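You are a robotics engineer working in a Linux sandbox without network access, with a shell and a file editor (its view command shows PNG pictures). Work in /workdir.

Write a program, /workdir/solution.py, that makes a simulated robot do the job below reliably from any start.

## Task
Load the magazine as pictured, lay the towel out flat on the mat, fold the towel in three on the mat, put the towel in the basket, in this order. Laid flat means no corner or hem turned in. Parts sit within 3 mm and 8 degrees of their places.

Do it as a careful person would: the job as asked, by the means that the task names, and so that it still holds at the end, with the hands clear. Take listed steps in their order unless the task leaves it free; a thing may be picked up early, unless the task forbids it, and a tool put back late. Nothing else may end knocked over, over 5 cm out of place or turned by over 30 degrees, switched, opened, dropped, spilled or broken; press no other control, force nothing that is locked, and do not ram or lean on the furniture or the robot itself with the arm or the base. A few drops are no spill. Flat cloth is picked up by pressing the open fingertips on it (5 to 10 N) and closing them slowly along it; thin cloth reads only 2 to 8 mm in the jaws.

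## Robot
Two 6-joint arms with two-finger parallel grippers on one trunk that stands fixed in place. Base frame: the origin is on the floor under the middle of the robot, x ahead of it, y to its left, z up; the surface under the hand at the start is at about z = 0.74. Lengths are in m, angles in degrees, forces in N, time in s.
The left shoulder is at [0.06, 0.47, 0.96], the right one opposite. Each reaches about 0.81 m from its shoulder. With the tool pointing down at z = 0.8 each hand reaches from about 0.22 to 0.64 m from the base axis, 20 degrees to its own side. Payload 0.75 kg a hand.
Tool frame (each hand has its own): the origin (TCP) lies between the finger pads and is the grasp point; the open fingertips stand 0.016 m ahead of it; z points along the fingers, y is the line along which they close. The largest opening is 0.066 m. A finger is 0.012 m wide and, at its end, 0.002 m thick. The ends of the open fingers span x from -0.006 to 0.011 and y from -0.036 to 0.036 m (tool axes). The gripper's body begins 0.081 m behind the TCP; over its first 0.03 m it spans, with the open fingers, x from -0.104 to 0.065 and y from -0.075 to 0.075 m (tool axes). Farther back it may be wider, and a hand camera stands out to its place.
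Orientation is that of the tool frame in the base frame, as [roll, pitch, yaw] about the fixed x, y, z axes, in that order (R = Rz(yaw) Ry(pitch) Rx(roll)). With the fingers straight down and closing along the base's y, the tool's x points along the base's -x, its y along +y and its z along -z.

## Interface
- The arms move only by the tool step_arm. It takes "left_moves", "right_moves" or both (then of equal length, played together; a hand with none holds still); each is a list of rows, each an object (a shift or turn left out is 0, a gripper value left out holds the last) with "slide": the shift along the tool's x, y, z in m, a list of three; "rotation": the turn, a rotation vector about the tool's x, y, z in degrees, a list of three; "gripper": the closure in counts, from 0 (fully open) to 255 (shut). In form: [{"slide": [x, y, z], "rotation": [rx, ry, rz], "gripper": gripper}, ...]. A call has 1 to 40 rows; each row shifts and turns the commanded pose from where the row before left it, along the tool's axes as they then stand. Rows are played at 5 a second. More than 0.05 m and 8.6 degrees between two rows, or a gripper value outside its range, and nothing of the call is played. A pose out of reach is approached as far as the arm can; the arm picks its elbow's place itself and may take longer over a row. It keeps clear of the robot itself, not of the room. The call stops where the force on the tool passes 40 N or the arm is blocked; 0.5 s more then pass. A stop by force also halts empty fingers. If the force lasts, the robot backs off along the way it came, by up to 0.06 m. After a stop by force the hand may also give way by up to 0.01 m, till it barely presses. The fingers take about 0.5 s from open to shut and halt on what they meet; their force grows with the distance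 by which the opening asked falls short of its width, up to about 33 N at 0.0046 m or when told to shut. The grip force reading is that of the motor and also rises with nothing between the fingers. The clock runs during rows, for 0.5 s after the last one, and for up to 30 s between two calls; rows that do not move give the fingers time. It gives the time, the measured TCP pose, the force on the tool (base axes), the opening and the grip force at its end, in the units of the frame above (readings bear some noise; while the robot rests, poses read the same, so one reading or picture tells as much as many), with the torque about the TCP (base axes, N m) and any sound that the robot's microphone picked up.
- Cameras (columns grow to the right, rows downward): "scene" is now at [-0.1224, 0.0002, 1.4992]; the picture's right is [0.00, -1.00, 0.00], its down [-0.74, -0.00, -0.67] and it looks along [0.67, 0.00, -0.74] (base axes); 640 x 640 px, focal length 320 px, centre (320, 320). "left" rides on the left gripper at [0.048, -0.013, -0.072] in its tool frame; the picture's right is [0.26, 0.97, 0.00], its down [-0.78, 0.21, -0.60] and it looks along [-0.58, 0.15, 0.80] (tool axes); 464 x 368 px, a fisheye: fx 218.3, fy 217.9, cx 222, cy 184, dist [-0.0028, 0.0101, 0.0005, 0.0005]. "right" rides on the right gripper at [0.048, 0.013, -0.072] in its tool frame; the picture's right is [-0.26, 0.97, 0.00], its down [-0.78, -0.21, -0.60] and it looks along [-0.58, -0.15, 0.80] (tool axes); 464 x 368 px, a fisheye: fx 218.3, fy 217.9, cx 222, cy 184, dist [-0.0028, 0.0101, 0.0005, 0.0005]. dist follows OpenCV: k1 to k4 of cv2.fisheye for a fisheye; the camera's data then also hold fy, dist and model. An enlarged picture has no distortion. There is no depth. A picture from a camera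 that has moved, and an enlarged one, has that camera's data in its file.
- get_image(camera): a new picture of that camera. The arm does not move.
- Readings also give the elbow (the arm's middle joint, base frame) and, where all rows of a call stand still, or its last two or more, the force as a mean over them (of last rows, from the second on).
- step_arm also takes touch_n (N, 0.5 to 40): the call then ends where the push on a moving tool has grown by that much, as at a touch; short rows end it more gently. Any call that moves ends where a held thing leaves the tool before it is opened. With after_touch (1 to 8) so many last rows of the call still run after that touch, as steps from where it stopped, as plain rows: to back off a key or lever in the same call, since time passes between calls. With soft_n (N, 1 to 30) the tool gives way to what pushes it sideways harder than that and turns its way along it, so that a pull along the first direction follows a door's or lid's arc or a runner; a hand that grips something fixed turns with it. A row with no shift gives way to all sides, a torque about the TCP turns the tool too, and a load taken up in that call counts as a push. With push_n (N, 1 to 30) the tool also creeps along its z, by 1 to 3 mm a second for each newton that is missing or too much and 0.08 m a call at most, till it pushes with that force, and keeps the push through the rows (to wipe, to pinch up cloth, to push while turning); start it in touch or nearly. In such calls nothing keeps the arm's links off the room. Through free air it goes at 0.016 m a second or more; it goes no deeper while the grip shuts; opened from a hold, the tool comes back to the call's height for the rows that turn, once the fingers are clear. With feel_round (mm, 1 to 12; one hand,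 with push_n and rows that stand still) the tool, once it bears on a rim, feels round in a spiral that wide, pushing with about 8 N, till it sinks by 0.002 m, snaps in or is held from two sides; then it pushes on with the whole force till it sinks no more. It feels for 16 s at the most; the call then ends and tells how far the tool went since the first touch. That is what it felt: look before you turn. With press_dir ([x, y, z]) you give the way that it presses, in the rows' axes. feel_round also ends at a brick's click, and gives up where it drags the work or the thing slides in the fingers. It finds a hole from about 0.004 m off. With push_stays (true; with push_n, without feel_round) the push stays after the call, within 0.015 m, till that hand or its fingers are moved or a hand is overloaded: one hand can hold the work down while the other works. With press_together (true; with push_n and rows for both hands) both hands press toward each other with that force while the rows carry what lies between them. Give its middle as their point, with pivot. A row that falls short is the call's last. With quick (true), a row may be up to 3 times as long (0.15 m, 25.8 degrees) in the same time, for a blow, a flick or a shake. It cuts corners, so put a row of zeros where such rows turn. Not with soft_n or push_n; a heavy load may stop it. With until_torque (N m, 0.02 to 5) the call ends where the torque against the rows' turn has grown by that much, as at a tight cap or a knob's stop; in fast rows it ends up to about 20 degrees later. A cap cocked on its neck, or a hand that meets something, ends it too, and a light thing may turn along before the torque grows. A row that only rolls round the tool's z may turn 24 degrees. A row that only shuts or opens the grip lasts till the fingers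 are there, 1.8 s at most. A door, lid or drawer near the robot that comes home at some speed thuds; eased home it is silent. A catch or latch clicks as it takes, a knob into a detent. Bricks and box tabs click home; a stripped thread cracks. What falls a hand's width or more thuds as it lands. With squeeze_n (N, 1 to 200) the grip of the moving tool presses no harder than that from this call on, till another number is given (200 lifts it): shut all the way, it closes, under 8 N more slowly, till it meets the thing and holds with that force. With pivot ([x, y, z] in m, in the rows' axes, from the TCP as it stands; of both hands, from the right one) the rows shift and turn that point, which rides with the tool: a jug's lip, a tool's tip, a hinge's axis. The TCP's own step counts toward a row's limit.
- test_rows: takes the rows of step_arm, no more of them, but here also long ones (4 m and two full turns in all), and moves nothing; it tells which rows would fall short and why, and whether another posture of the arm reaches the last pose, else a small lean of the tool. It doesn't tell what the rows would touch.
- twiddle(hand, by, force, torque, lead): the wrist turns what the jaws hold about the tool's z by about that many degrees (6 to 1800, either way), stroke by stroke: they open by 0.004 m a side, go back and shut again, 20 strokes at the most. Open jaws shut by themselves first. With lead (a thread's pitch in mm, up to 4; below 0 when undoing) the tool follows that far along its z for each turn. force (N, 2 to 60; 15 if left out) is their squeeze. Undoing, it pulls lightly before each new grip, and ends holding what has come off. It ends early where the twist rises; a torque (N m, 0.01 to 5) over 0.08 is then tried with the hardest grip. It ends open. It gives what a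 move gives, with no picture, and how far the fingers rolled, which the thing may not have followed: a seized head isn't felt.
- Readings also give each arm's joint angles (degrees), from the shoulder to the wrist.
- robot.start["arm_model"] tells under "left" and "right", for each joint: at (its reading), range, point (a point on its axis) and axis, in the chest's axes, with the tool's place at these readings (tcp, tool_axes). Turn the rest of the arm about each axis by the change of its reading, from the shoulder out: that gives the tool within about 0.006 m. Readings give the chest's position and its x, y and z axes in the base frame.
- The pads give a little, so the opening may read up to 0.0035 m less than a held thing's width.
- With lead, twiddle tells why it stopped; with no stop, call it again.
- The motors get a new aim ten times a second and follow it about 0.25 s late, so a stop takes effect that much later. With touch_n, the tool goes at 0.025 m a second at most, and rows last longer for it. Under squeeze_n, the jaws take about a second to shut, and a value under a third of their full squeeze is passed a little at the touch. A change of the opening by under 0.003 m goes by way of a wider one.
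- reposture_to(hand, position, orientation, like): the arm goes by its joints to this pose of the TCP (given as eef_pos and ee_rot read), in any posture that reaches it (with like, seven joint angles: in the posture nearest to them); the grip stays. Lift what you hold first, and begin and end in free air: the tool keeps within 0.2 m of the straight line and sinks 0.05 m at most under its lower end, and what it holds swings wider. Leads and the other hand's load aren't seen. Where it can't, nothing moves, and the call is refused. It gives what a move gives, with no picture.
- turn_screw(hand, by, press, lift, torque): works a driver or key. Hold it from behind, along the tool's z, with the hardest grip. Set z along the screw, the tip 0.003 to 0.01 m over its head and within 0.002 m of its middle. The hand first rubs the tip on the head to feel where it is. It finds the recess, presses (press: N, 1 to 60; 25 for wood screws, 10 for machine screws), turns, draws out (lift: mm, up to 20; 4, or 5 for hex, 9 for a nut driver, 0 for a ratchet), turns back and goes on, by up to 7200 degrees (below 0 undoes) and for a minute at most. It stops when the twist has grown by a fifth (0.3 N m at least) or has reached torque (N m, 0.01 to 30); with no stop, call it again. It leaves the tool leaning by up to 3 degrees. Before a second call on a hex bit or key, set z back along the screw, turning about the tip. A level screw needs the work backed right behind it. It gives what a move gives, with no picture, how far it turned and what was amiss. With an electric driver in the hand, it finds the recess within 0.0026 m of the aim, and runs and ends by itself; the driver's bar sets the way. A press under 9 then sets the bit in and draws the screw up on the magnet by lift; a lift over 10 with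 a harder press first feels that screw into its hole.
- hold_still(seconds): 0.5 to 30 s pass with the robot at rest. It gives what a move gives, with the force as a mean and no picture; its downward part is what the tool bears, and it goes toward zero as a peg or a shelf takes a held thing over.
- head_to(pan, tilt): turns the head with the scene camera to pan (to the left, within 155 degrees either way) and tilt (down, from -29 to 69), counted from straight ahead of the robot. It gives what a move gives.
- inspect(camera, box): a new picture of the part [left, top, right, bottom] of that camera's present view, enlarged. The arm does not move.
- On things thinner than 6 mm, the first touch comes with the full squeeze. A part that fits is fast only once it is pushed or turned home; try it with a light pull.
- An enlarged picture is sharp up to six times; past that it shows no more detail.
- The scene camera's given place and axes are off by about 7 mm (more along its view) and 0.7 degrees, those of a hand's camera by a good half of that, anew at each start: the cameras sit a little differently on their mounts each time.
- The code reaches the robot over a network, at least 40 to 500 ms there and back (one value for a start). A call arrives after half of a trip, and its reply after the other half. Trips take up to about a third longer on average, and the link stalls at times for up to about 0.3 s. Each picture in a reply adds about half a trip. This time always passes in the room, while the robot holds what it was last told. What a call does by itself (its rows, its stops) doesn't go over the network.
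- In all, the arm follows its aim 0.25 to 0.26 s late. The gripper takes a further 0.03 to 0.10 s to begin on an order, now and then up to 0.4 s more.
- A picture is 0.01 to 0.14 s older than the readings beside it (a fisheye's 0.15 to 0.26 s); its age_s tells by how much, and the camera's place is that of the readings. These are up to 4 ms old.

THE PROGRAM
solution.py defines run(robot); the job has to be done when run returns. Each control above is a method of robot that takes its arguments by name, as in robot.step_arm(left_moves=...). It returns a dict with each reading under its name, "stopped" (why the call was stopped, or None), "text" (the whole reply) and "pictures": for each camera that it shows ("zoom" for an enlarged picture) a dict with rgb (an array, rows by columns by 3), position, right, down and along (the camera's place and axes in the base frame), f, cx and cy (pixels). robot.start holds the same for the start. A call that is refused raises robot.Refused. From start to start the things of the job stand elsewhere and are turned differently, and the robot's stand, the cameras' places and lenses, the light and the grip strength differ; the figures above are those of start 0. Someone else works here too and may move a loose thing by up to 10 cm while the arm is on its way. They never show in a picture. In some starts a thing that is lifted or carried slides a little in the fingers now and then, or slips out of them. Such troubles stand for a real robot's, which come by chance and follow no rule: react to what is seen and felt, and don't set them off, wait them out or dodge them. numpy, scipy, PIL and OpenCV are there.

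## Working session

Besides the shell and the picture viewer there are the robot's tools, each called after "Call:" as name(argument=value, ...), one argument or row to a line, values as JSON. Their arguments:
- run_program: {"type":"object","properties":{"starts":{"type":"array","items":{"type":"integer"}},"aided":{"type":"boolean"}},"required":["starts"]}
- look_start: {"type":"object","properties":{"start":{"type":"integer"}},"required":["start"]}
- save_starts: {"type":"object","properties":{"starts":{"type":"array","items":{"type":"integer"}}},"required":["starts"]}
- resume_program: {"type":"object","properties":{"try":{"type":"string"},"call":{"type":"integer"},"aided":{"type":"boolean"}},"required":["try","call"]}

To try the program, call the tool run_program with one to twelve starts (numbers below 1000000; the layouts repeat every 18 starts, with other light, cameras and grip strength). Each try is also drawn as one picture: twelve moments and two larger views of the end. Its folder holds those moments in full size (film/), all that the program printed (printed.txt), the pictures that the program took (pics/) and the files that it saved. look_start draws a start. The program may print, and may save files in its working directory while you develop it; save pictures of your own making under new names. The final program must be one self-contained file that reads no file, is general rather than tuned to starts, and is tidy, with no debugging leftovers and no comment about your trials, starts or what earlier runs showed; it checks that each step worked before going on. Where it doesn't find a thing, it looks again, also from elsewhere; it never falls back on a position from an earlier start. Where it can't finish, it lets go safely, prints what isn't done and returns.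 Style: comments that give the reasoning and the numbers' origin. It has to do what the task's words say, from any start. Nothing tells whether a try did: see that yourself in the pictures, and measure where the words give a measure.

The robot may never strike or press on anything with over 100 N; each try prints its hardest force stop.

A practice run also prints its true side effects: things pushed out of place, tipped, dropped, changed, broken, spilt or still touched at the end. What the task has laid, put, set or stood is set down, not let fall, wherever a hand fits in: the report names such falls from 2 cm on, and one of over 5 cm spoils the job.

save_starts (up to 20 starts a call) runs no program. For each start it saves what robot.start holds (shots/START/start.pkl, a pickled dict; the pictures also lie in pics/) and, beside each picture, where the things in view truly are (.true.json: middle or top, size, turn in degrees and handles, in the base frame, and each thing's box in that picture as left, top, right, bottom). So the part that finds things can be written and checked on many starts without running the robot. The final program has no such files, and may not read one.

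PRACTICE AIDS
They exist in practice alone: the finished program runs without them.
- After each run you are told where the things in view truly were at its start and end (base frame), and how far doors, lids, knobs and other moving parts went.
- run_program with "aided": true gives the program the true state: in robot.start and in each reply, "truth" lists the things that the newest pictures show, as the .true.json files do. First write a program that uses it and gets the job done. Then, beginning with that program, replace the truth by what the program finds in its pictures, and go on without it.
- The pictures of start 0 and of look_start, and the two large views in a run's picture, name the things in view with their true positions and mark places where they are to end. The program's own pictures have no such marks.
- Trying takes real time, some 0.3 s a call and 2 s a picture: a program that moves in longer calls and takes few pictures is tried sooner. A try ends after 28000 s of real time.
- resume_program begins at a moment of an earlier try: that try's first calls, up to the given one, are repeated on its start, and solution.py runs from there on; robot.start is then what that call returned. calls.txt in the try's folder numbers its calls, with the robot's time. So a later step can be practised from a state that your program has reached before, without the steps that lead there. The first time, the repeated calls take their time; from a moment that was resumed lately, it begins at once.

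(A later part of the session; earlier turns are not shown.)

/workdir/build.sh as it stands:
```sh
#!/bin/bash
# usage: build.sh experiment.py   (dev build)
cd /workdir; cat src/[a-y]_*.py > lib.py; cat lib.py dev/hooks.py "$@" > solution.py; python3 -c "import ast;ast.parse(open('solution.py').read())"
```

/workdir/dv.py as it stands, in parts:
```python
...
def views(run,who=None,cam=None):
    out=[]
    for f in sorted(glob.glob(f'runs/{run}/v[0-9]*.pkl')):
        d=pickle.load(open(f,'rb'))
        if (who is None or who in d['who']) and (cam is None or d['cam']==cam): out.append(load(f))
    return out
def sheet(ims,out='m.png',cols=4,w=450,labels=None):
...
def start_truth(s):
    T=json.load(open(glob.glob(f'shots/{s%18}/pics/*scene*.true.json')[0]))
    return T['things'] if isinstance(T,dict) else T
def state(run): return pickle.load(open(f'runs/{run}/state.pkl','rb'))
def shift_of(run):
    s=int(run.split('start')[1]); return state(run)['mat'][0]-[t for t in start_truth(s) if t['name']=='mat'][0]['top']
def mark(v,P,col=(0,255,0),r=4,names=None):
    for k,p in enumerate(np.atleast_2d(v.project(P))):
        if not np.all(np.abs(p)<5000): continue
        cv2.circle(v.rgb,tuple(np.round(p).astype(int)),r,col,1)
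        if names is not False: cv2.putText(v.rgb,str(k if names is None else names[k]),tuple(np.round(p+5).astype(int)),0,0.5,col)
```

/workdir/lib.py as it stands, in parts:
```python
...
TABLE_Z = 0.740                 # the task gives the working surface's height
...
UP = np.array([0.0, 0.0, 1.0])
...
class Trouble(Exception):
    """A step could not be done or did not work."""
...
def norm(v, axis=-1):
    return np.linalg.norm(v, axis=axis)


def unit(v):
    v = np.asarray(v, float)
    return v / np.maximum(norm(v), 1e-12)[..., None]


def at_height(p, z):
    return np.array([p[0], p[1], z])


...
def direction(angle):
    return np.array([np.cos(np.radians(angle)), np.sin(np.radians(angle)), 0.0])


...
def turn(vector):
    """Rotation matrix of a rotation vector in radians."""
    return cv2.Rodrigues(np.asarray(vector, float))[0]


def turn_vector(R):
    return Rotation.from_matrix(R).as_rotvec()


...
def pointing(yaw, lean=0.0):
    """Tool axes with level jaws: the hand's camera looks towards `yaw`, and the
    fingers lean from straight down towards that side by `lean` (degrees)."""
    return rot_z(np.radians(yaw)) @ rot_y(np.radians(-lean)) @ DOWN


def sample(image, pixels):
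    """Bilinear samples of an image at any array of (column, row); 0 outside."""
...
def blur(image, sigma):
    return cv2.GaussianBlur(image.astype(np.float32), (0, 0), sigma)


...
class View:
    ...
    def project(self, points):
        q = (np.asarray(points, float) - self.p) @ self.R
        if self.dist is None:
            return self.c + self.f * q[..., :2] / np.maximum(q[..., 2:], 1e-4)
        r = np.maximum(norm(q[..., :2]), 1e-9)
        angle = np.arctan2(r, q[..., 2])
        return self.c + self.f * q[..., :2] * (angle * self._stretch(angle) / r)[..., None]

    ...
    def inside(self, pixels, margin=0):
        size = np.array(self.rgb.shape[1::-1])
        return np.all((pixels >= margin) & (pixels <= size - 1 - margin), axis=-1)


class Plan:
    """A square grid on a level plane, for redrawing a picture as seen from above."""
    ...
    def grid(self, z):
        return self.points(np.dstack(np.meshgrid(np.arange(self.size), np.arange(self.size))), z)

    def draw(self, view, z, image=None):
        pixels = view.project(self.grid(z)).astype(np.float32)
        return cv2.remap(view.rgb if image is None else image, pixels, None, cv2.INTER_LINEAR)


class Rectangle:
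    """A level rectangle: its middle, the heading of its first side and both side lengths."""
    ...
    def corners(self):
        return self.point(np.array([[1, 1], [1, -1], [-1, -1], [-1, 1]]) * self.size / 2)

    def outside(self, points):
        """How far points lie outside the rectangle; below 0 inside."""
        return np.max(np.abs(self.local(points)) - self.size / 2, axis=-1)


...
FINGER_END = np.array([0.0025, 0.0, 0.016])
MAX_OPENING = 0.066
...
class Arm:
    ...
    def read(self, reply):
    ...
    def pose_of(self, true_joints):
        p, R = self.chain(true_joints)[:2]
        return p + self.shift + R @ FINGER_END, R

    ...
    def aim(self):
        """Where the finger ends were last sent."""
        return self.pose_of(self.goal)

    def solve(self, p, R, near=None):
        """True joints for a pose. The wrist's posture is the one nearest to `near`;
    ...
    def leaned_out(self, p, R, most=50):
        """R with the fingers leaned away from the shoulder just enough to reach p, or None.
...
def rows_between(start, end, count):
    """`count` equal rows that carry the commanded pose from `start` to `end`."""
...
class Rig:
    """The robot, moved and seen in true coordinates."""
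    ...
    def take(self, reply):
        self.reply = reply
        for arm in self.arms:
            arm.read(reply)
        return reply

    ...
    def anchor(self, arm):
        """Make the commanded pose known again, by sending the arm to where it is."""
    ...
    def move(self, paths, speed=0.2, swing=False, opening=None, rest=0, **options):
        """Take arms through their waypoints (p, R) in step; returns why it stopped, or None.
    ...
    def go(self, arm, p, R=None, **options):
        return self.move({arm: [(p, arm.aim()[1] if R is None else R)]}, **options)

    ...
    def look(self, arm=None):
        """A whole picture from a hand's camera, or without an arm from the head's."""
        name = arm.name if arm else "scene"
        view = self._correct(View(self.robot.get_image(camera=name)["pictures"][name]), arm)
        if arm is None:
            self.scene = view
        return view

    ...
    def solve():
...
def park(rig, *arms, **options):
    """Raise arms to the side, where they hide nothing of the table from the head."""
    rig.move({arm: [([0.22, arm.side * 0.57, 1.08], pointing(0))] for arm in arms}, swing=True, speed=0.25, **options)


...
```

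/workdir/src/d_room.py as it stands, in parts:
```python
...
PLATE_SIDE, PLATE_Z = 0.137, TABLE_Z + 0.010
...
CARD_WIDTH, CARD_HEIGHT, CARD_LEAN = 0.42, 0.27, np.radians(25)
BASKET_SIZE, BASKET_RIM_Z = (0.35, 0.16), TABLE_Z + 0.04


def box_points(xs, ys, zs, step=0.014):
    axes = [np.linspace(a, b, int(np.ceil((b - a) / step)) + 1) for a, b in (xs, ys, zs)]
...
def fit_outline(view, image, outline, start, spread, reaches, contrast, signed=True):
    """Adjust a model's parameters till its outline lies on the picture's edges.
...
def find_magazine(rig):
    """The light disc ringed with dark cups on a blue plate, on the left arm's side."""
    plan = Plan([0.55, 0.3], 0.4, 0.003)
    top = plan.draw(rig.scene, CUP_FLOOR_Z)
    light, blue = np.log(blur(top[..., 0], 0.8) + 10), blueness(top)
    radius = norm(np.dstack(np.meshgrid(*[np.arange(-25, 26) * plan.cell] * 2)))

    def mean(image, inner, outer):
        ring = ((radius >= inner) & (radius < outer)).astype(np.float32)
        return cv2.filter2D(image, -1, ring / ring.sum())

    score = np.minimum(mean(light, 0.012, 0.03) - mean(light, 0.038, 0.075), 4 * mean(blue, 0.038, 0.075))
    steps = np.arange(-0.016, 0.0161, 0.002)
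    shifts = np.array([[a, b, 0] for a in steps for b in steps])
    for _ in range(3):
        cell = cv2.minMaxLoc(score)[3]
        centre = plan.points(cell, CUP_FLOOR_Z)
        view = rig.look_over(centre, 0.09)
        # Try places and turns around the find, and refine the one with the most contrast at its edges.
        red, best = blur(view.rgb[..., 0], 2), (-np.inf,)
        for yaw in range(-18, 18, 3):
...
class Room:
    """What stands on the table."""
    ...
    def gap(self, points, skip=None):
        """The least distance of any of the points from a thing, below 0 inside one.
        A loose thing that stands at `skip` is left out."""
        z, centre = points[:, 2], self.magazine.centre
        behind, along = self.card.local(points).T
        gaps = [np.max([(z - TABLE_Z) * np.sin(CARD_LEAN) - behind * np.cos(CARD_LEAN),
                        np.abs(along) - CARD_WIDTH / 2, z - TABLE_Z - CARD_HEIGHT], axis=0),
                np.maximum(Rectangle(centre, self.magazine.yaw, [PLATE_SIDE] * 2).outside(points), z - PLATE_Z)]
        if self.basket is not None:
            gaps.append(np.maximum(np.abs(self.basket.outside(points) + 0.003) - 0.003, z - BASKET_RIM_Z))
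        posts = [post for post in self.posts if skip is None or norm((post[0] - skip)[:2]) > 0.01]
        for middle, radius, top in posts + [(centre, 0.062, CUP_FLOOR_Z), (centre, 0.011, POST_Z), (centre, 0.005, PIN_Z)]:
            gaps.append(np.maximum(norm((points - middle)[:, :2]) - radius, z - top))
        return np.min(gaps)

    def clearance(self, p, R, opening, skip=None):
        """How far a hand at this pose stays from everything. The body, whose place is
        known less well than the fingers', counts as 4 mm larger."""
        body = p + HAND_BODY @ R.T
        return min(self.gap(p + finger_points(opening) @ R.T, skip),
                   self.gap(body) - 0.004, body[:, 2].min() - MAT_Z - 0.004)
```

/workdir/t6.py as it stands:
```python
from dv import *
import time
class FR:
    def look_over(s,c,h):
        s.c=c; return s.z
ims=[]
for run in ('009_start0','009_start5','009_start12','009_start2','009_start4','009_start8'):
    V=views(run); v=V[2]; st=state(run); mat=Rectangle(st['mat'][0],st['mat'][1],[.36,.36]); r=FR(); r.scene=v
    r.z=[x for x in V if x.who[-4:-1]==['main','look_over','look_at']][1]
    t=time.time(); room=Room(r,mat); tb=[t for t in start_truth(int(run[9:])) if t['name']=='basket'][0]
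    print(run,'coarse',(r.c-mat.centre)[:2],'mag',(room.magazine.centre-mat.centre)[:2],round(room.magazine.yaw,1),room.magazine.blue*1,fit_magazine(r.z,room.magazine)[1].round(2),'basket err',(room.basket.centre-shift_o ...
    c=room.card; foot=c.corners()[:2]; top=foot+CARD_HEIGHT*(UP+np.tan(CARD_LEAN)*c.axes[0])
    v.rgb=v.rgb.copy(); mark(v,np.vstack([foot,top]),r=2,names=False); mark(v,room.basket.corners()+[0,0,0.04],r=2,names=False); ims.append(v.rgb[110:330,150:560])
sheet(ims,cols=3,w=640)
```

View /workdir/m.png

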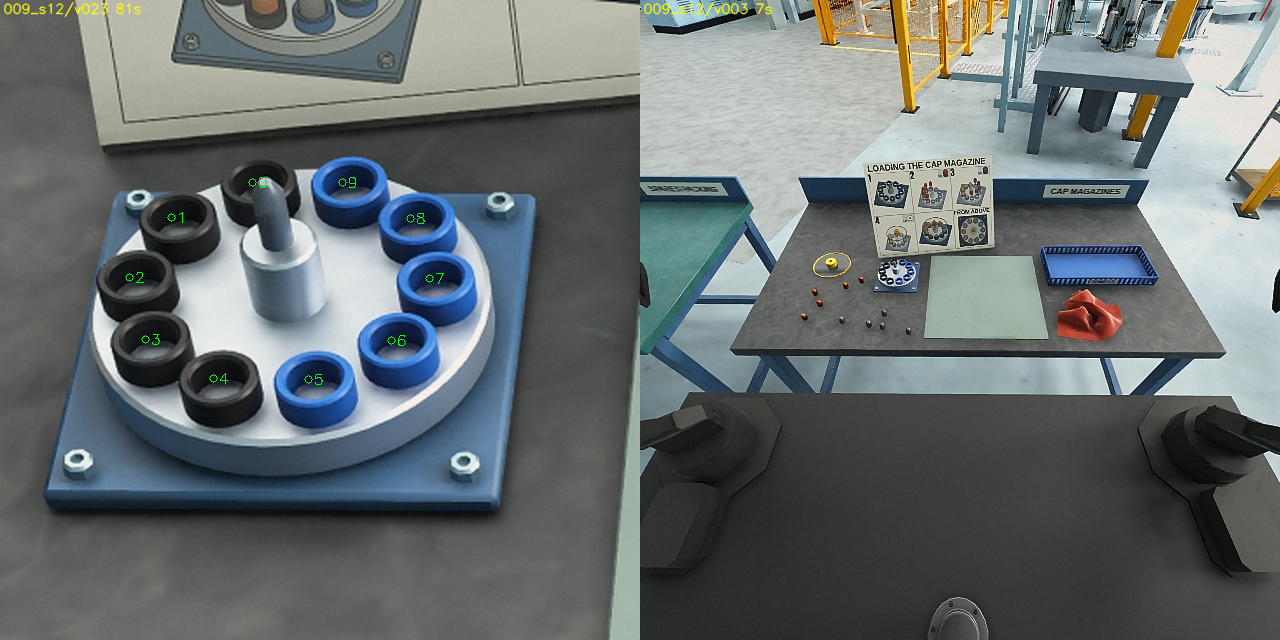

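```bash
cd /workdir && python3 - <<'E'
s=open('src/d_room.py').read()
a=s.index('    radius = norm(np.dstack(np.meshgrid(*[np.arange(-25'); b=s.index('    steps = np.arange(-0.016')
s=s[:a]+'''    offsets = np.dstack(np.meshgrid(*[np.arange(-25, 26) * plan.cell] * 2))
    radius, sector = norm(offsets), np.degrees(np.arctan2(offsets[..., 1], offsets[..., 0])) // 45 % 8

    def mean(image, where):
        return cv2.filter2D(image, -1, (where / where.sum()).astype(np.float32))

    ring = (radius > 0.038) & (radius < 0.062)
    lightest = np.max([mean(light, ring & (sector == k)) for k in range(8)], axis=0)
    score = np.minimum(mean(light, radius < 0.03) - lightest, 4 * mean(blue, radius > 0.038) + 0.2)
'''+s[b:]
open('src/d_room.py','w').write(s)
E
./build.sh; python3 t6.py
```

```text
009_start0 coarse [0.0775 0.2909] mag [0.0687 0.289 ] -0.0 [0 0 0 0 0 1 1 1 1 1] 0.43 basket err [ 0.0025 -0.0012] -93.1 None 0.8
009_start5 coarse [0.0787 0.2892] mag [0.0711 0.2882] -0.1 [0 0 0 0 0 1 1 1 1 1] 0.59 basket err [ 0.0018 -0.0026] -84.8 None 0.6
009_start12 coarse [0.0825 0.289 ] mag [0.0704 0.2894] -0.1 [0 0 0 0 0 1 1 1 1 1] 0.41 basket err [ 0.0007 -0.0021] -88.8 None 0.7
009_start2 coarse [0.0779 0.2903] mag [0.0699 0.2886] 0.2 [0 0 0 0 0 1 1 1 1 1] 0.58 basket err [ 0.0037 -0.0017] -94.2 None 0.6
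009_start4 coarse [0.0799 0.29  ] mag [0.0697 0.2888] -0.2 [0 0 0 0 0 1 1 1 1 1] 0.41 basket err [ 0.0036 -0.0026] -97.0 None 0.7
009_start8 coarse [0.0778 0.2869] mag [0.0702 0.2885] 0.1 [0 0 0 0 0 1 1 1 1 1] 0.59 basket err [ 0.0049 -0.0021] -81.0 None 0.6
```

View /workdir/m.png

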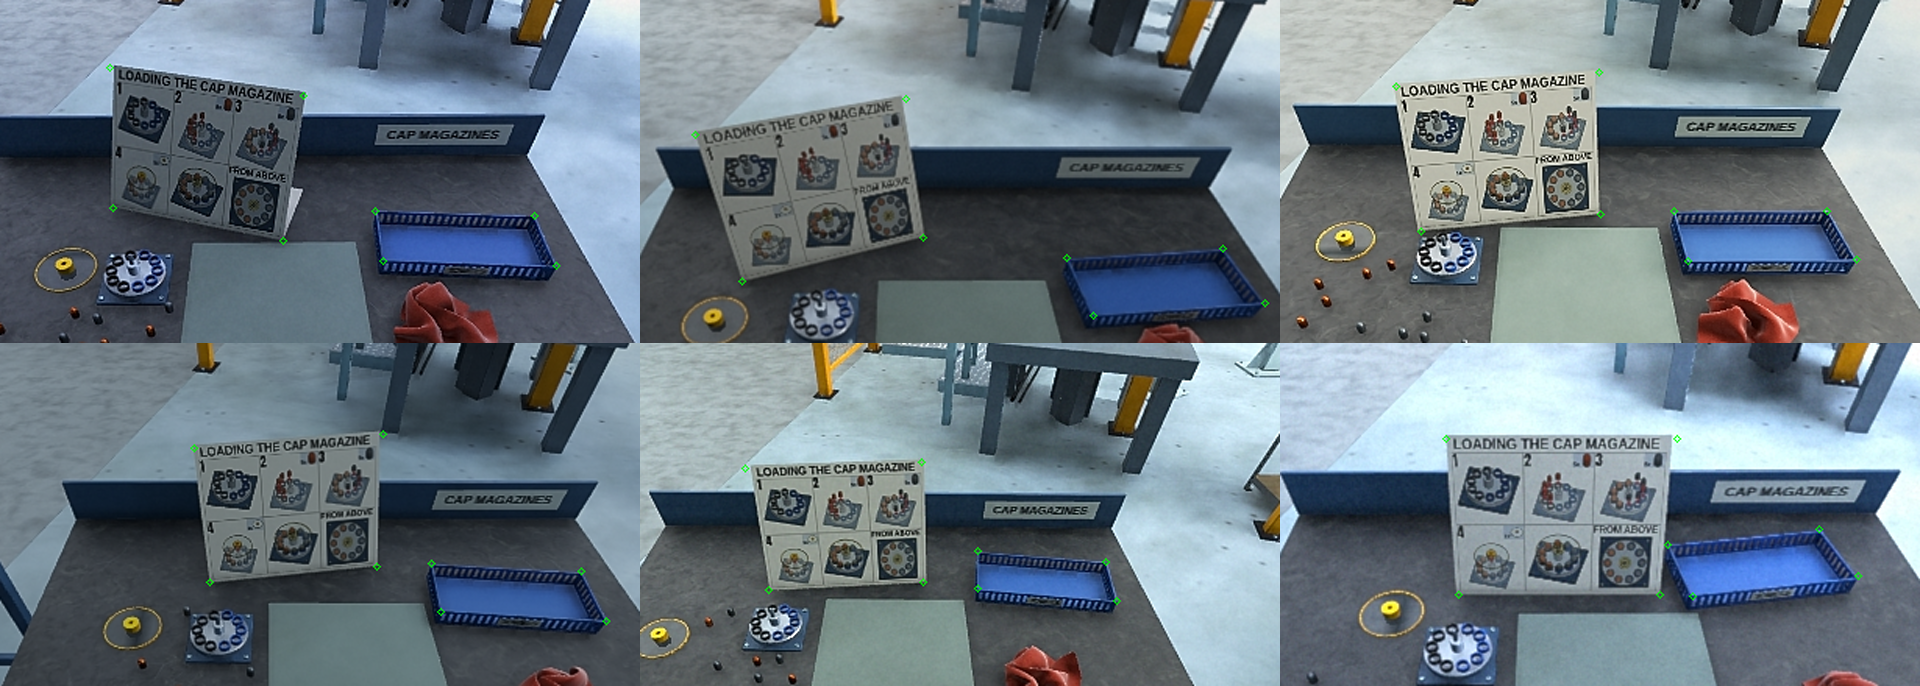

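```bash
cd /workdir && python3 - <<'E'
from dv import *
for t in start_truth(0):
    if 'tip' not in t['name'] or t['name'].endswith('1'): print({k:v for k,v in t.items() if k not in('box',)})
for s in range(18):
    T=start_truth(s); m=np.array([t for t in T if t['name']=='mat'][0]['top'])
    P=np.array([t.get('middle',t.get('top')) for t in T if 'tip' in t['name']])
    print(s,len(P),(P-m).min(0)[:2],(P-m).max(0)[:2],P.min(0)[:2],P.max(0)[:2])
E
cat > src/e_magazine.py <<'E'


# ----------------------------------------------------------------------------
# Loading the magazine
# ----------------------------------------------------------------------------

# A tip is a short cylinder under a dome; the cover is a clear disc with a yellow rim and hub.
TIP_RADIUS, TIP_SHANK = 0.008, 0.015
TIP_HEIGHT = TIP_SHANK + TIP_RADIUS
COVER_RADIUS, HUB_RADIUS, HUB_HEIGHT, HOLE_RADIUS = 0.061, 0.015, 0.021, 0.0056


def tip_outline(base, axis, eye):
    """Points and outward normals of a tip's outline as seen from `eye`, for one or many bases.
    The first 9 are on the dome, the next 9 on the foot, the last 6 on the sides."""
    base = np.asarray(base, float)[..., None, :]
    sight = unit(eye - base - TIP_SHANK / 2 * axis)
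    side = unit(np.cross(axis, sight))
    angles = np.radians(np.linspace(10, 170, 9))[:, None]
    front = np.cross(side, axis) * np.where(sight @ axis < 0, -1, 1)[..., None]
    dome = np.cos(angles) * side + np.sin(angles) * np.cross(sight, side)
    foot = np.cos(angles) * side + np.sin(angles) * front
    flanks = np.array([[-1], [1]] * 3) * side
    heights = TIP_SHANK * np.r_[[1] * 9, [0] * 9, 0.2, 0.2, 0.5, 0.5, 0.8, 0.8][:, None]
    points = base + heights * axis + TIP_RADIUS * np.concatenate([dome, foot, flanks], -2)
    return points, np.concatenate([dome, unit(np.cos(angles) * side - np.sin(angles) * np.cross(sight, side)), flanks], -2)


def tip_scores(view, bases, axis=UP):
    """How well a tip's outline fits the picture at each base, from 0 to 1: the colour must
    change across the outline all round, and be alike just outside it."""
    scale = view.f[0] / norm(bases.mean(0) - view.p)
    image = np.log(blur(view.rgb, max(0.0006 * scale, 0.7)) + 8)
    points, normals = tip_outline(bases, axis, view.p)
    pixels = view.project(points + 0.0045 * normals)
    inner, outer = (sample(image, view.project(points + step * normals)) for step in (-0.0015, 0.0015))
    step, beyond = norm(inner - outer), norm(sample(image, pixels) - outer)
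    return (np.clip((step - beyond) / 0.25, -0.5, 1) * view.inside(pixels)).mean(-1)


def is_copper(view, base, axis=UP):
    points = base + np.linspace(0.3, 0.9, 7)[:, None] * TIP_HEIGHT * axis
    r, g, b = sample(blur(view.rgb, 1.5), view.project(points)).mean(0)
    return r > 1.35 * b
E
./build.sh; cat > t10.py <<'E'
from dv import *
import time
ims=[]
for run in ('009_start0','009_start5','009_start12','009_start2','009_start4','009_start8'):
    V=views(run); st=state(run); mat=Rectangle(st['mat'][0],st['mat'][1],[.36,.36])
    v=[x for x in V if x.who[-4:-1]==['main','look_over','look_at']][0]
    T=[t for t in start_truth(int(run[9:])) if 'tip' in t['name']]; P=np.array([t.get('middle',t.get('top')) for t in T])+shift_of(run)
    t0=time.time(); pl=Plan(mat.centre+[0.02,0.45,0],0.32,0.002); G=pl.grid(TABLE_Z)
    S=tip_scores(v,G.reshape(-1,3)).reshape(G.shape[:2]).astype(np.float32); print(run,round(time.time()-t0,1))
    out=[]
    for k in range(15):
        _,val,_,c=cv2.minMaxLoc(S); p=pl.points(c,TABLE_Z); cv2.circle(S,c,7,-1,-1)
        d=norm((P-p)[:,:2]); out.append('%.2f%s%s'%(val,'c' if is_copper(v,p) else 'g','(%.0f%s)'%(d.min()*1e3,T[d.argmin()]['name'][0:2]) if d.min()<0.01 else ' X'))
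        if val>0.3: mark(v,p+[0,0,0.01],r=14,names=['%.2f'%val])
    print(*out); ims.append(v)
sheet(ims,cols=3,w=640)
E
python3 t10.py
```

```text
{'name': 'magazine cover', 'centre': [0.62, 0.415, 0.75], 'size': [0.122, 0.116, 0.02], 'yaw': 9.0, 'tilt': 0, 'foot_top_z': [0.74, 0.76]}
{'name': 'towel', 'centre': [0.464, -0.33, 0.759], 'corners': [[0.53, -0.293, 0.777], [0.361, -0.245, 0.741], [0.376, -0.401, 0.76], [0.496, -0.441, 0.748]], 'top_z': 0.795, 'own_corners': [[0.489, -0.303, 0.741], [0.511, -0.411, 0.741], [0.496, -0.441, 0.748], [0.361, -0.245, 0.741]], 'lies_open': 0.35}
{'name': 'mat', 'top': [0.52, -0.025, 0.744], 'size': [0.36, 0.36], 'yaw': -90.0}
{'name': 'basket', 'top': [0.672, -0.422, 0.744], 'size': [0.338, 0.148], 'yaw': -93.0}Traceback (most recent call last):
  File "<stdin>", line 7, in <module>
ValueError: operands could not be broadcast together with shapes (10,) (3,) 
Traceback (most recent call last):
  File "/workdir/t10.py", line 7, in <module>
    T=[t for t in start_truth(int(run[9:])) if 'tip' in t['name']]; P=np.array([t.get('middle',t.get('top')) for t in T])+shift_of(run)
                                                                      ~~~~~~~~~~~~~~~~~~~~~~~~~~~~~~~~~~~~~~~~~~~~~~~~~~~^~~~~~~~~~~~~~
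ValueError: operands could not be broadcast together with shapes (10,) (3,) 
```

```bash
cd /workdir && python3 - <<'E'
from dv import *
print([t for t in start_truth(0) if 'tip' in t['name']][:2])
for s in range(18):
    T=start_truth(s); m=np.array([t for t in T if t['name']=='mat'][0]['top'])
    P=np.array([t['centre'] for t in T if 'tip' in t['name']])
    print(s,len(P),(P-m).min(0)[:2],(P-m).max(0)[:2],P.min(0)[:2],P.max(0)[:2])
E
sed -i "s/t.get('middle',t.get('top'))/t['centre']/" t10.py; python3 t10.py
```

```text
[{'name': 'plain weld tip', 'centre': [0.448, 0.213, 0.751], 'size': [0.016, 0.016, 0.023], 'yaw': 18.0, 'tilt': 0, 'foot_top_z': [0.74, 0.763], 'box': [244, 344, 251, 352]}, {'name': 'plain weld tip', 'centre': [0.493, 0.367, 0.751], 'size': [0.016, 0.016, 0.023], 'yaw': -99.0, 'tilt': 0, 'foot_top_z': [0.74, 0.763], 'box': [196, 333, 202, 340]}]
0 10 [-0.176  0.21 ] [-0.013  0.525] [0.344 0.185] [0.507 0.5  ]
1 10 [-0.143  0.224] [-0.01   0.585] [0.277 0.199] [0.41 0.56]
2 10 [-0.171  0.217] [0.145 0.517] [0.299 0.042] [0.615 0.342]
3 10 [-0.193  0.188] [0.127 0.578] [0.277 0.113] [0.597 0.503]
4 10 [-0.167  0.222] [0.123 0.493] [0.353 0.247] [0.643 0.518]
5 10 [-0.148  0.228] [-0.031  0.477] [0.272 0.103] [0.389 0.352]
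6 10 [-0.182  0.209] [0.088 0.592] [0.238 0.084] [0.508 0.467]
7 10 [-0.18   0.222] [0.022 0.57 ] [0.24  0.197] [0.442 0.545]
8 10 [-0.17   0.197] [0.014 0.567] [0.25  0.072] [0.434 0.442]
9 10 [-0.189  0.263] [0.062 0.564] [0.281 0.238] [0.532 0.539]
10 10 [-0.195  0.209] [0.167 0.494] [0.225 0.184] [0.587 0.469]
11 10 [-0.185  0.224] [0.16  0.591] [0.235 0.199] [0.58  0.566]
12 10 [-0.158  0.225] [0.048 0.543] [0.412 0.15 ] [0.618 0.468]
13 9 [-0.155  0.218] [-0.007  0.55 ] [0.265 0.093] [0.413 0.425]
14 10 [-0.187  0.203] [0.124 0.496] [0.233 0.078] [0.544 0.371]
15 9 [-0.16   0.235] [0.003 0.559] [0.36 0.21] [0.523 0.534]
16 10 [-0.145  0.22 ] [0.124 0.495] [0.325 0.145] [0.594 0.42 ]
17 10 [-0.194  0.236] [0.154 0.462] [0.226 0.111] [0.574 0.337]
009_start0 1.0
1.00c(2pl) 1.00c(1pl) 1.00c(1pl) 1.00c(1pl) 1.00c(1pl) 0.98g(2co) 0.97g(2co) 0.96g(1co) 0.95g(2co) 0.92g(2co) 0.84g X 0.77g X 0.76g X 0.72g X 0.70g X
009_start5 0.7
1.00c(2pl) 1.00c(1pl) 1.00c(1pl) 1.00c(2pl) 1.00c(1pl) 0.97g(2co) 0.96g(2co) 0.95g(2co) 0.92g(3co) 0.90g(3co) 0.75g X 0.74g X 0.73g X 0.73g X 0.71g X
009_start12 0.9
1.00c(1pl) 1.00c(1pl) 1.00c(1pl) 1.00c(2pl) 1.00c(1pl) 0.93g(2co) 0.92g(3co) 0.91g(1co) 0.91g(3co) 0.91g(4co) 0.79g X 0.74c X 0.73g X 0.73g X 0.71g X
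009_start2 0.7
1.00c(1pl) 1.00c(2pl) 1.00c(1pl) 1.00c(2pl) 1.00c(2pl) 0.96g(1co) 0.95g(2co) 0.93g(2co) 0.92g(3co) 0.80g X 0.79g(1co) 0.78g X 0.75g X 0.73g X 0.72g X
009_start4 1.0
1.00c(2pl) 1.00c(1pl) 1.00c(2pl) 1.00c(2pl) 1.00c(1pl) 0.94g(2co) 0.94g(1co) 0.93g(3co) 0.92g(1co) 0.87g(2co) 0.77g X 0.76g X 0.74g X 0.73g X 0.71g X
009_start8 0.7
1.00c(1pl) 1.00c(1pl) 1.00c(1pl) 1.00c(1pl) 1.00c(2pl) 0.93g(1co) 0.92g(1co) 0.90g(3co) 0.87g(0co) 0.83g(4co) 0.71g X 0.70g X 0.69g X 0.68g X 0.68g X
```

```bash
cd /workdir && ls runs/ | tr '\n' ' '; ls runs/009_start8 runs/009_start8/film | head -70 | tr '\n' ' '
```

```text
002_start0 003_start0 004_start1 004_start11 004_start12 004_start13 004_start2 004_start3 004_start5 004_start6 005_start0 006_start0 006_start4 006_start7 006_start9 007_start0 007_start9 008_start0 008_start12 008_start5 009_start0 009_start12 009_start2 009_start4 009_start5 009_start8 010_start0 010_start12 010_start8 011_start0 012_start0 012_start12 012_start5 012_start8 runs/009_start8: calls.txt film film.png lags.pkl mag.pkl pics printed.txt solution.py state.pkl v001.pkl v002.pkl v003.pkl v004.pkl v005.pkl v006.pkl v007.pkl v008.pkl v009.pkl v010.pkl v011.pkl v012.pkl v013.pkl v014.pkl v015.pkl v016.pkl v017.pkl v018.pkl v019.pkl v020.pkl v021.pkl v022.pkl v023.pkl v024.pkl v025.pkl v026.pkl v027.pkl v028.pkl v029.pkl v030.pkl v031.pkl v032.pkl v033.pkl v034.pkl v035.pkl v036.pkl v037.pkl v038.pkl v039.pkl  runs/009_start8/film: 00_0s.png 01_8s.png 02_22s.png 03_33s.png 04_48s.png 05_61s.png 06_83s.png 07_97s.png 08_110s.png 09_124s.png 10_141s.png 11_153s.png 
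```

View /workdir/runs/009_start8/film.png

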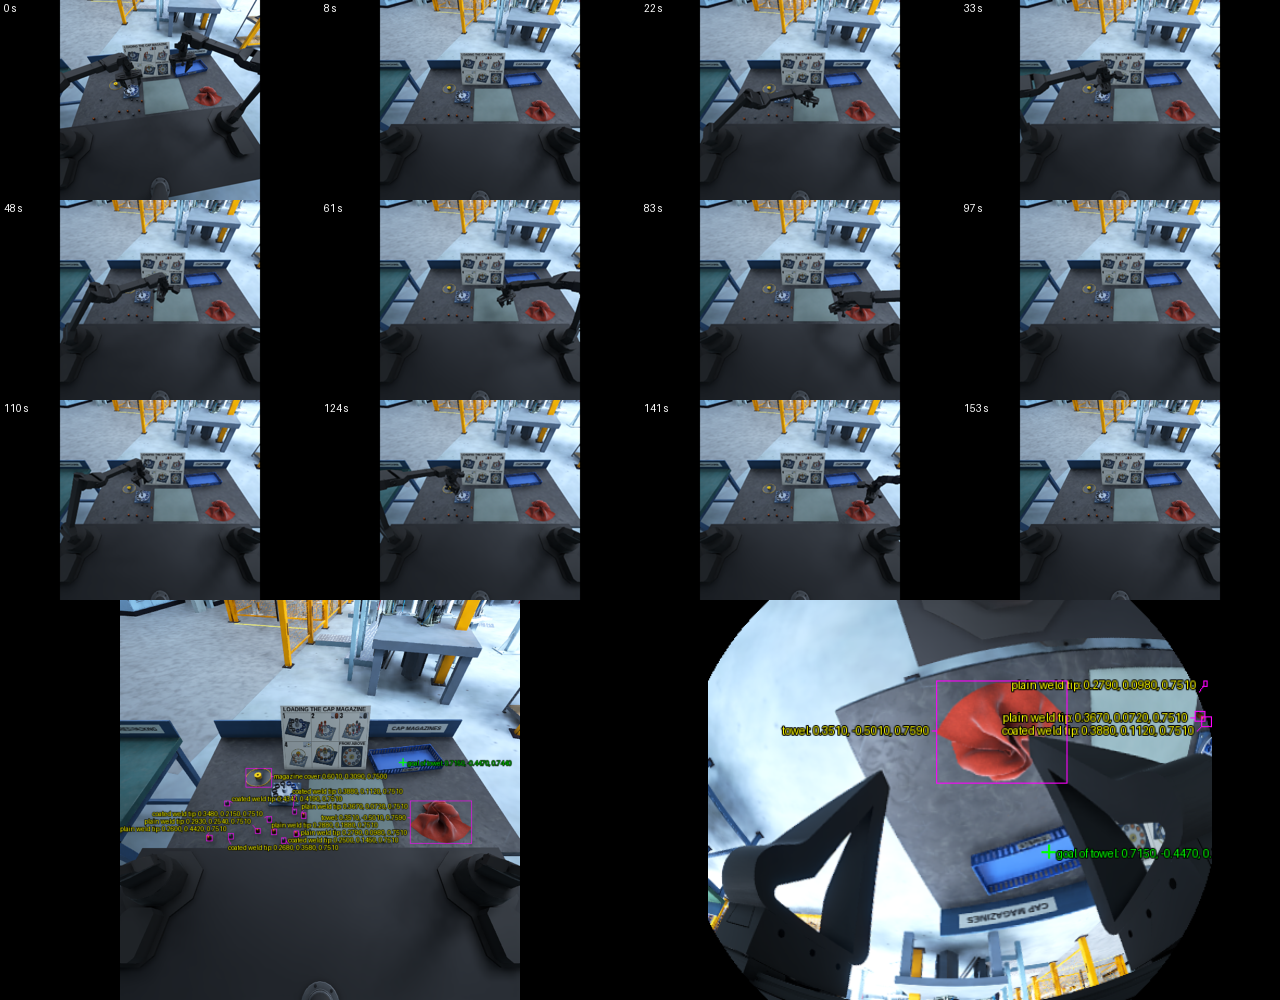

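```bash
cd /workdir && cat > dev/e13.py <<'E'
def main(robot):
    rig=Rig(robot); L=rig.left
    for a in rig.arms: rig.anchor(a)
    park(rig,*rig.arms); rig.take(robot.head_to(pan=0,tilt=52)); rig.look(); rig.look(L); rig.look(rig.right)
    for yaw,lean,z in ((0,0,0.76),(-90,0,0.76),(-150,0,0.76),(0,-20,0.76),(0,0,0.80),(0,0,0.83)):
        rig.go(L,[0.36,0.25,0.9],pointing(yaw,lean),swing=True)
        R=pointing(yaw,lean); a=L.command; b=(np.array([0.36,0.25,z])-R@FINGER_END,R); c=(np.array([0.16,0.25,z])-R@FINGER_END,R)
        r=robot.test_rows(left_moves=rows_between(a,b,1)+rows_between(b,c,20))
        print(yaw,lean,z,r['text'][:420].replace('\n',' | '))
    rig.go(L,[0.33,0.3,0.9],pointing(0,0),swing=True,rest=3); rig.look(L)
E
./build.sh dev/e13.py
```

```text
(no output)
```

Call:
run_program(
  starts=[8],
  aided=true,
)

```text
start 8: the program ran to its end; ended at 33 s after 21 calls; force stops 0; side effects: none; picture: runs/013_start8/film.png
truly, at the start (base frame, m): plain weld tip middle [0.367, 0.072, 0.751], turned 4.0 degrees; plain weld tip middle [0.26, 0.442, 0.751], turned 58.0 degrees; plain weld tip middle [0.288, 0.188, 0.751], turned 12.0 degrees; plain weld tip middle [0.293, 0.254, 0.751], turned 110.0 degrees; plain weld tip middle [0.279, 0.098, 0.751], turned 110.0 degrees; coated weld tip middle [0.268, 0.358, 0.751], turned 131.0 degrees; coated weld tip middle [0.434, 0.419, 0.751], turned 133.0 degrees; coated weld tip middle [0.396, 0.156, 0.751], turned -138.0 degrees; coated weld tip middle [0.388, 0.112, 0.751], turned -144.0 degrees; coated weld tip middle [0.25, 0.145, 0.751], turned -117.0 degrees; magazine cover middle [0.601, 0.309, 0.75], turned -152.0 degrees; towel middle [0.351, -0.501,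 0.759], its own corners [[0.407, -0.472, 0.741], [0.331, -0.597, 0.741], [0.306, -0.621, 0.747], [0.32, -0.372, 0.743]], 35% lying open; mat top [0.42, -0.125, 0.744], turned -90.0 degrees; basket top [0.715, -0.447, 0.744], turned -82.0 degrees
truly, at the end (base frame, m): plain weld tip middle [0.367, 0.072, 0.751], turned 4.0 degrees; plain weld tip middle [0.26, 0.442, 0.751], turned 58.0 degrees; plain weld tip middle [0.288, 0.188, 0.751], turned 12.0 degrees; plain weld tip middle [0.293, 0.254, 0.751], turned 110.0 degrees; plain weld tip middle [0.279, 0.098, 0.751], turned 110.0 degrees; coated weld tip middle [0.268, 0.358, 0.751], turned 131.0 degrees; coated weld tip middle [0.434, 0.419, 0.751], turned 133.0 degrees; coated weld tip middle [0.396, 0.156, 0.751], turned -138.0 degrees; coated weld tip middle [0.388, 0.112, 0.751], turned -144.0 degrees; coated weld tip middle [0.25, 0.145, 0.751], turned -117.0 degrees; magazine cover middle [0.601, 0.309, 0.75], turned -152.0 degrees; towel middle [0.351, -0.501, 0.759], its own corners [[0.407, -0.472, 0.741], [0.331, -0.597, 0.741], [0.306, -0.621, 0.747], [0.32, -0.372, 0.743]], 35% lying open; mat top [0.42, -0.125, 0.744], turned -90.0 degrees; basket top [0.715, -0.447, 0.744], turned -82.0 degrees
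0 0 0.76 left hand would fall short: row 18, 19, 20, 21 (row 18: the arm would meet the robot's body; short by 0.014 m and 0.0 degrees; no clear posture reaches the last pose from here)
-90 0 0.76 left hand would fall short: row 14, 15, 16, 17, 18, 19, 20, 21 (row 14: the arm would meet the robot's body; short by 0.008 m and 0.0 degrees; no clear posture reaches the last pose from here)
-150 0 0.76 left hand would fall short: row 15, 16, 17, 18, 19, 20, 21 (row 15: the arm would meet the robot's body; short by 0.013 m and 0.0 degrees; no clear posture reaches the last pose from here)
0 -20 0.76 left hand would fall short: row 19, 20, 21 (row 19: the arm would meet the robot's body; short by 0.004 m and 0.0 degrees; no clear posture reaches the last pose from here)
0 0 0.8 left hand would fall short: row 19, 20, 21 (row 19: the arm would meet the robot's body; short by 0.012 m and 0.0 degrees; no clear posture reaches the last pose from here)
0 0 0.83 left hand would fall short: row 19, 20, 21 (row 19: the arm would meet the robot's body; short by 0.005 m and 0.0 degrees; no clear posture reaches the last pose from here)
wall 34
```

```bash
cd /workdir && python3 - <<'E'
s=open('src/d_room.py').read()
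s=s.replace('''BASKET_SIZE, BASKET_RIM_Z = (0.35, 0.16), TABLE_Z + 0.04
''','''BASKET_SIZE, BASKET_RIM_Z = (0.35, 0.16), TABLE_Z + 0.04
# The robot's own trunk: front and top as test_rows reports them, with 1 cm to spare.
TRUNK_X, TRUNK_Z = 0.17, 0.872
''')
s=s.replace('''                np.maximum(Rectangle(centre, self.magazine.yaw, [PLATE_SIDE] * 2).outside(points), z - PLATE_Z)]''','''                np.maximum(Rectangle(centre, self.magazine.yaw, [PLATE_SIDE] * 2).outside(points), z - PLATE_Z),
                np.maximum(points[:, 0] - TRUNK_X, z - TRUNK_Z)]''')
s+='''
    def passable(self, arm, joints, poses, opening, skip=None, margin=0.002):
        """Whether an arm can go from these joints along straight lines through the poses."""
        try:
            for p, R in poses:
                p0, R0 = arm.pose_of(joints)
                spin = turn_vector(R0.T @ R)
                count = int(max(norm(p - p0) / 0.03, norm(spin) / 0.25)) + 1
                for share in np.arange(1, count + 1) / count:
                    pose = p0 + share * (p - p0), R0 @ turn(share * spin)
                    joints, before = arm.solve(*pose, joints), joints
                    if np.abs(joints - before).max() > 1 or self.clearance(*pose, opening, skip) < margin:
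                        return False
        except OutOfReach:
            return False
        return True


def travel(rig, room, arm, p, R, opening, lowest=TABLE_Z + 0.085):
    """Take an empty hand up, across and down to a pose, as low as the things in its way allow."""
    p0, R0 = arm.aim()
    if norm(p - p0) < 0.03 and norm(turn_vector(R0.T @ R)) < 0.1:
        return rig.go(arm, p, R, speed=0.1, opening=opening)
    for z in lowest + np.array([0, 0.05, 0.11, 0.18]):
        # Away from the table the fingers stand as the arm reaches best.
        up, over = at_height(p0, max(z, p0[2])), at_height(p, max(z, p[2]))
        ends = [(up, arm.leaned_out(up, R0)), (over, arm.leaned_out(over, R))]
        if any(end[1] is None for end in ends):
            continue
        # The joints turn evenly between the two, so the wrist never winds up.
        start, end = arm.solve(*ends[0], arm.goal), arm.solve(*ends[1])
        if all(room.clearance(*arm.pose_of(start + share * (end - start)), MAX_OPENING) > 0.005
               for share in np.linspace(0, 1, 15)):
            return (rig.move({arm: ends[:1]}, speed=0.15) if up[2] > p0[2] + 0.001 else None) \\
                or rig.move({arm: ends[1:]}, speed=0.25, swing=True, opening=opening) \\
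                or rig.go(arm, p, R, speed=0.12)
    raise Trouble("the %s hand has no free way" % arm.name)
'''
open('src/d_room.py','w').write(s)
s=open('src/e_magazine.py').read()
s+='''

def hidden_pixels(view, room, cover):
    """Mask of the picture's parts that show the magazine, the card or the cover's hub."""
    magazine, card = room.magazine, room.card
    plate = Rectangle(at_height(magazine.centre, PLATE_Z), magazine.yaw, [PLATE_SIDE] * 2).corners()
    circle = np.array([direction(a) for a in range(0, 360, 20)])
    foot = card.corners()[:2]
    solids = [np.vstack([plate, plate - 0.008 * UP]),
              np.vstack([magazine.centre + 0.06 * circle + z * UP for z in (-0.012, 0.011)]),
              np.vstack([foot, foot + CARD_HEIGHT * (UP + np.tan(CARD_LEAN) * card.axes[0])])]
    if cover is not None:
        solids.append(np.vstack([cover + HUB_RADIUS * circle + z * UP for z in (0, HUB_HEIGHT)]))
    mask = np.zeros(view.rgb.shape[:2], np.uint8)
    for solid in solids:
        cv2.fillConvexPoly(mask, cv2.convexHull(np.round(view.project(solid)).astype(np.int32)), 1)
    return mask


def find_tips(view, room, cover, centre, half):
    """The upright tips on a square of the table, best first, as (base, copper)."""
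    plan = Plan(centre, half, 0.002)
    bases = plan.grid(TABLE_Z)
    scores = tip_scores(view, bases.reshape(-1, 3)).reshape(plan.size, -1).astype(np.float32)
    scores[sample(hidden_pixels(view, room, cover), view.project(bases + TIP_SHANK * UP)) > 0] = 0
    tips = []
    while scores.max() > 0.66:
        _, score, _, cell = cv2.minMaxLoc(scores)
        tips.append((plan.points(cell, TABLE_Z), is_copper(view, plan.points(cell, TABLE_Z)), score))
        cv2.circle(scores, cell, 7, 0, -1)
    return tips


def fit_tip(view, base, part=slice(None)):
    """The base of an upright tip near `base`, and the share of its outline that was found."""
    def outline(x):
        points, normals = tip_outline(base + [*x, 0], UP, view.p)
        return points[part], normals[part]

    x, share = fit_outline(view, np.log(blur(view.rgb, 1.2) + 20), outline, [0, 0], [0.01, 0.01],
                           (0.002, 0.001, 0.001), 0.04, signed=False)
    return base + [*x, 0], share


def yellowness(rgb):
    r, g, b = np.moveaxis(blur(rgb, 0.8), -1, 0)
    return np.clip((np.minimum(r, 1.3 * g) - b) / (r + b + 30) - 2 * np.maximum(r - 1.5 * g, 0) / (r + 30), 0, 1)


def find_cover(view, centre, half, z=TABLE_Z):
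    """The middle of the cover's underside on a level square, by its yellow rim and hub, or None."""
    plan = Plan(centre, half, 0.001)
    yellow = yellowness(view.rgb)
    radius = norm(np.dstack(np.meshgrid(*[np.arange(-70, 71) * plan.cell] * 2)))

    def mean(height, inner, outer):
        ring = ((radius >= inner) & (radius < outer)).astype(np.float32)
        return cv2.filter2D(plan.draw(view, z + height, yellow), -1, ring / ring.sum())

    rim = mean(0.002, COVER_RADIUS - 0.003, COVER_RADIUS) - mean(0.002, COVER_RADIUS + 0.003, COVER_RADIUS + 0.008)
    _, score, _, cell = cv2.minMaxLoc(np.minimum(rim, mean(HUB_HEIGHT, 0.007, 0.013)))
    return plan.points(cell, z) if score > 0.08 else None
'''
open('src/e_magazine.py','w').write(s)
E
./build.sh; cat > t10.py <<'E'
from dv import *
import time
ims=[]
class FR:
    def look_over(s,c,h): return s.z
for run in ('009_start0','009_start5','009_start12','009_start2','009_start4','009_start8'):
    V=views(run); st=state(run); mat=Rectangle(st['mat'][0],st['mat'][1],[.36,.36])
    v,z=[x for x in V if x.who[-4:-1]==['main','look_over','look_at']][:2]
    r=FR(); r.scene=V[2]; r.z=z; room=Room(r,mat)
    T=[t for t in start_truth(int(run[9:])) if 'tip' in t['name']]; P=np.array([t['centre'] for t in T])+shift_of(run)
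    cov=find_cover(v,mat.centre+[0.02,0.45,0],0.35); print(run,'cover',cov-shift_of(run)-[t for t in start_truth(int(run[9:])) if 'cover' in t['name']][0]['centre'])
    out=[]
    for p,c,val in find_tips(v,room,cov,mat.centre+[0.02,0.45,0],0.32):
        q,sh=fit_tip(v,p)
        d=norm((P-q)[:,:2]); out.append('%.2f%s%s'%(val,'c' if c else 'g','(%.1f %.1f)'%(d.min()*1e3,sh) if d.min()<0.01 else ' X'))
        if d.min()>0.01: mark(v,p+[0,0,0.01],r=14,names=['%.2f'%val])
    print(*out); ims.append(v)
sheet(ims,cols=3,w=500)
E
python3 t10.py
```

```text
Traceback (most recent call last):
  File "/workdir/t10.py", line 11, in <module>
    cov=find_cover(v,mat.centre+[0.02,0.45,0],0.35); print(run,'cover',cov-shift_of(run)-[t for t in start_truth(int(run[9:])) if 'cover' in t['name']][0]['centre'])
                                                                       ~~~^~~~~~~~~~~~~~
TypeError: unsupported operand type(s) for -: 'NoneType' and 'float'
```

```bash
cd /workdir && cat > t11.py <<'E'
from dv import *
ims=[]
for run in ('009_start0','009_start5','009_start12','009_start2','009_start4','009_start8'):
    V=views(run); st=state(run)
    v,z=[x for x in V if x.who[-4:-1]==['main','look_over','look_at']][:2]
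    c=shift_of(run)+[t for t in start_truth(int(run[9:])) if 'cover' in t['name']][0]['centre']
    pl=Plan(c,0.075,0.0005); y=yellowness(v.rgb); ims+=[pl.draw(v,0.742),pl.draw(v,0.76,y)]
    a=np.array([direction(a) for a in range(0,360,5)])
    print([round(float(sample(y,v.project(at_height(c,0.742)+r*a)).mean()),2) for r in np.arange(0.052,0.066,0.001)], sample(y,v.project(at_height(c,0.76)+0.01*a)).mean())
sheet(ims,cols=6,w=300)
E
python3 t11.py
```

```text
[0.0, 0.0, 0.0, 0.01, 0.02, 0.05, 0.08, 0.12, 0.17, 0.2, 0.2, 0.19, 0.17, 0.13, 0.09] 0.5180469
[0.0, 0.0, 0.0, 0.02, 0.04, 0.07, 0.11, 0.16, 0.21, 0.25, 0.26, 0.23, 0.19, 0.15, 0.12] 0.58182216
[0.0, 0.01, 0.02, 0.05, 0.07, 0.1, 0.14, 0.2, 0.27, 0.32, 0.33, 0.3, 0.25, 0.19, 0.14] 0.39299184
[0.0, 0.0, 0.0, 0.0, 0.02, 0.05, 0.1, 0.15, 0.22, 0.27, 0.29, 0.29, 0.25, 0.19, 0.12] 0.558465
[0.0, 0.01, 0.02, 0.04, 0.07, 0.1, 0.14, 0.19, 0.25, 0.29, 0.29, 0.26, 0.22, 0.17, 0.13] 0.62772506
[0.0, 0.0, 0.0, 0.01, 0.03, 0.06, 0.09, 0.14, 0.2, 0.26, 0.29, 0.26, 0.21, 0.15, 0.1] 0.52694386
```

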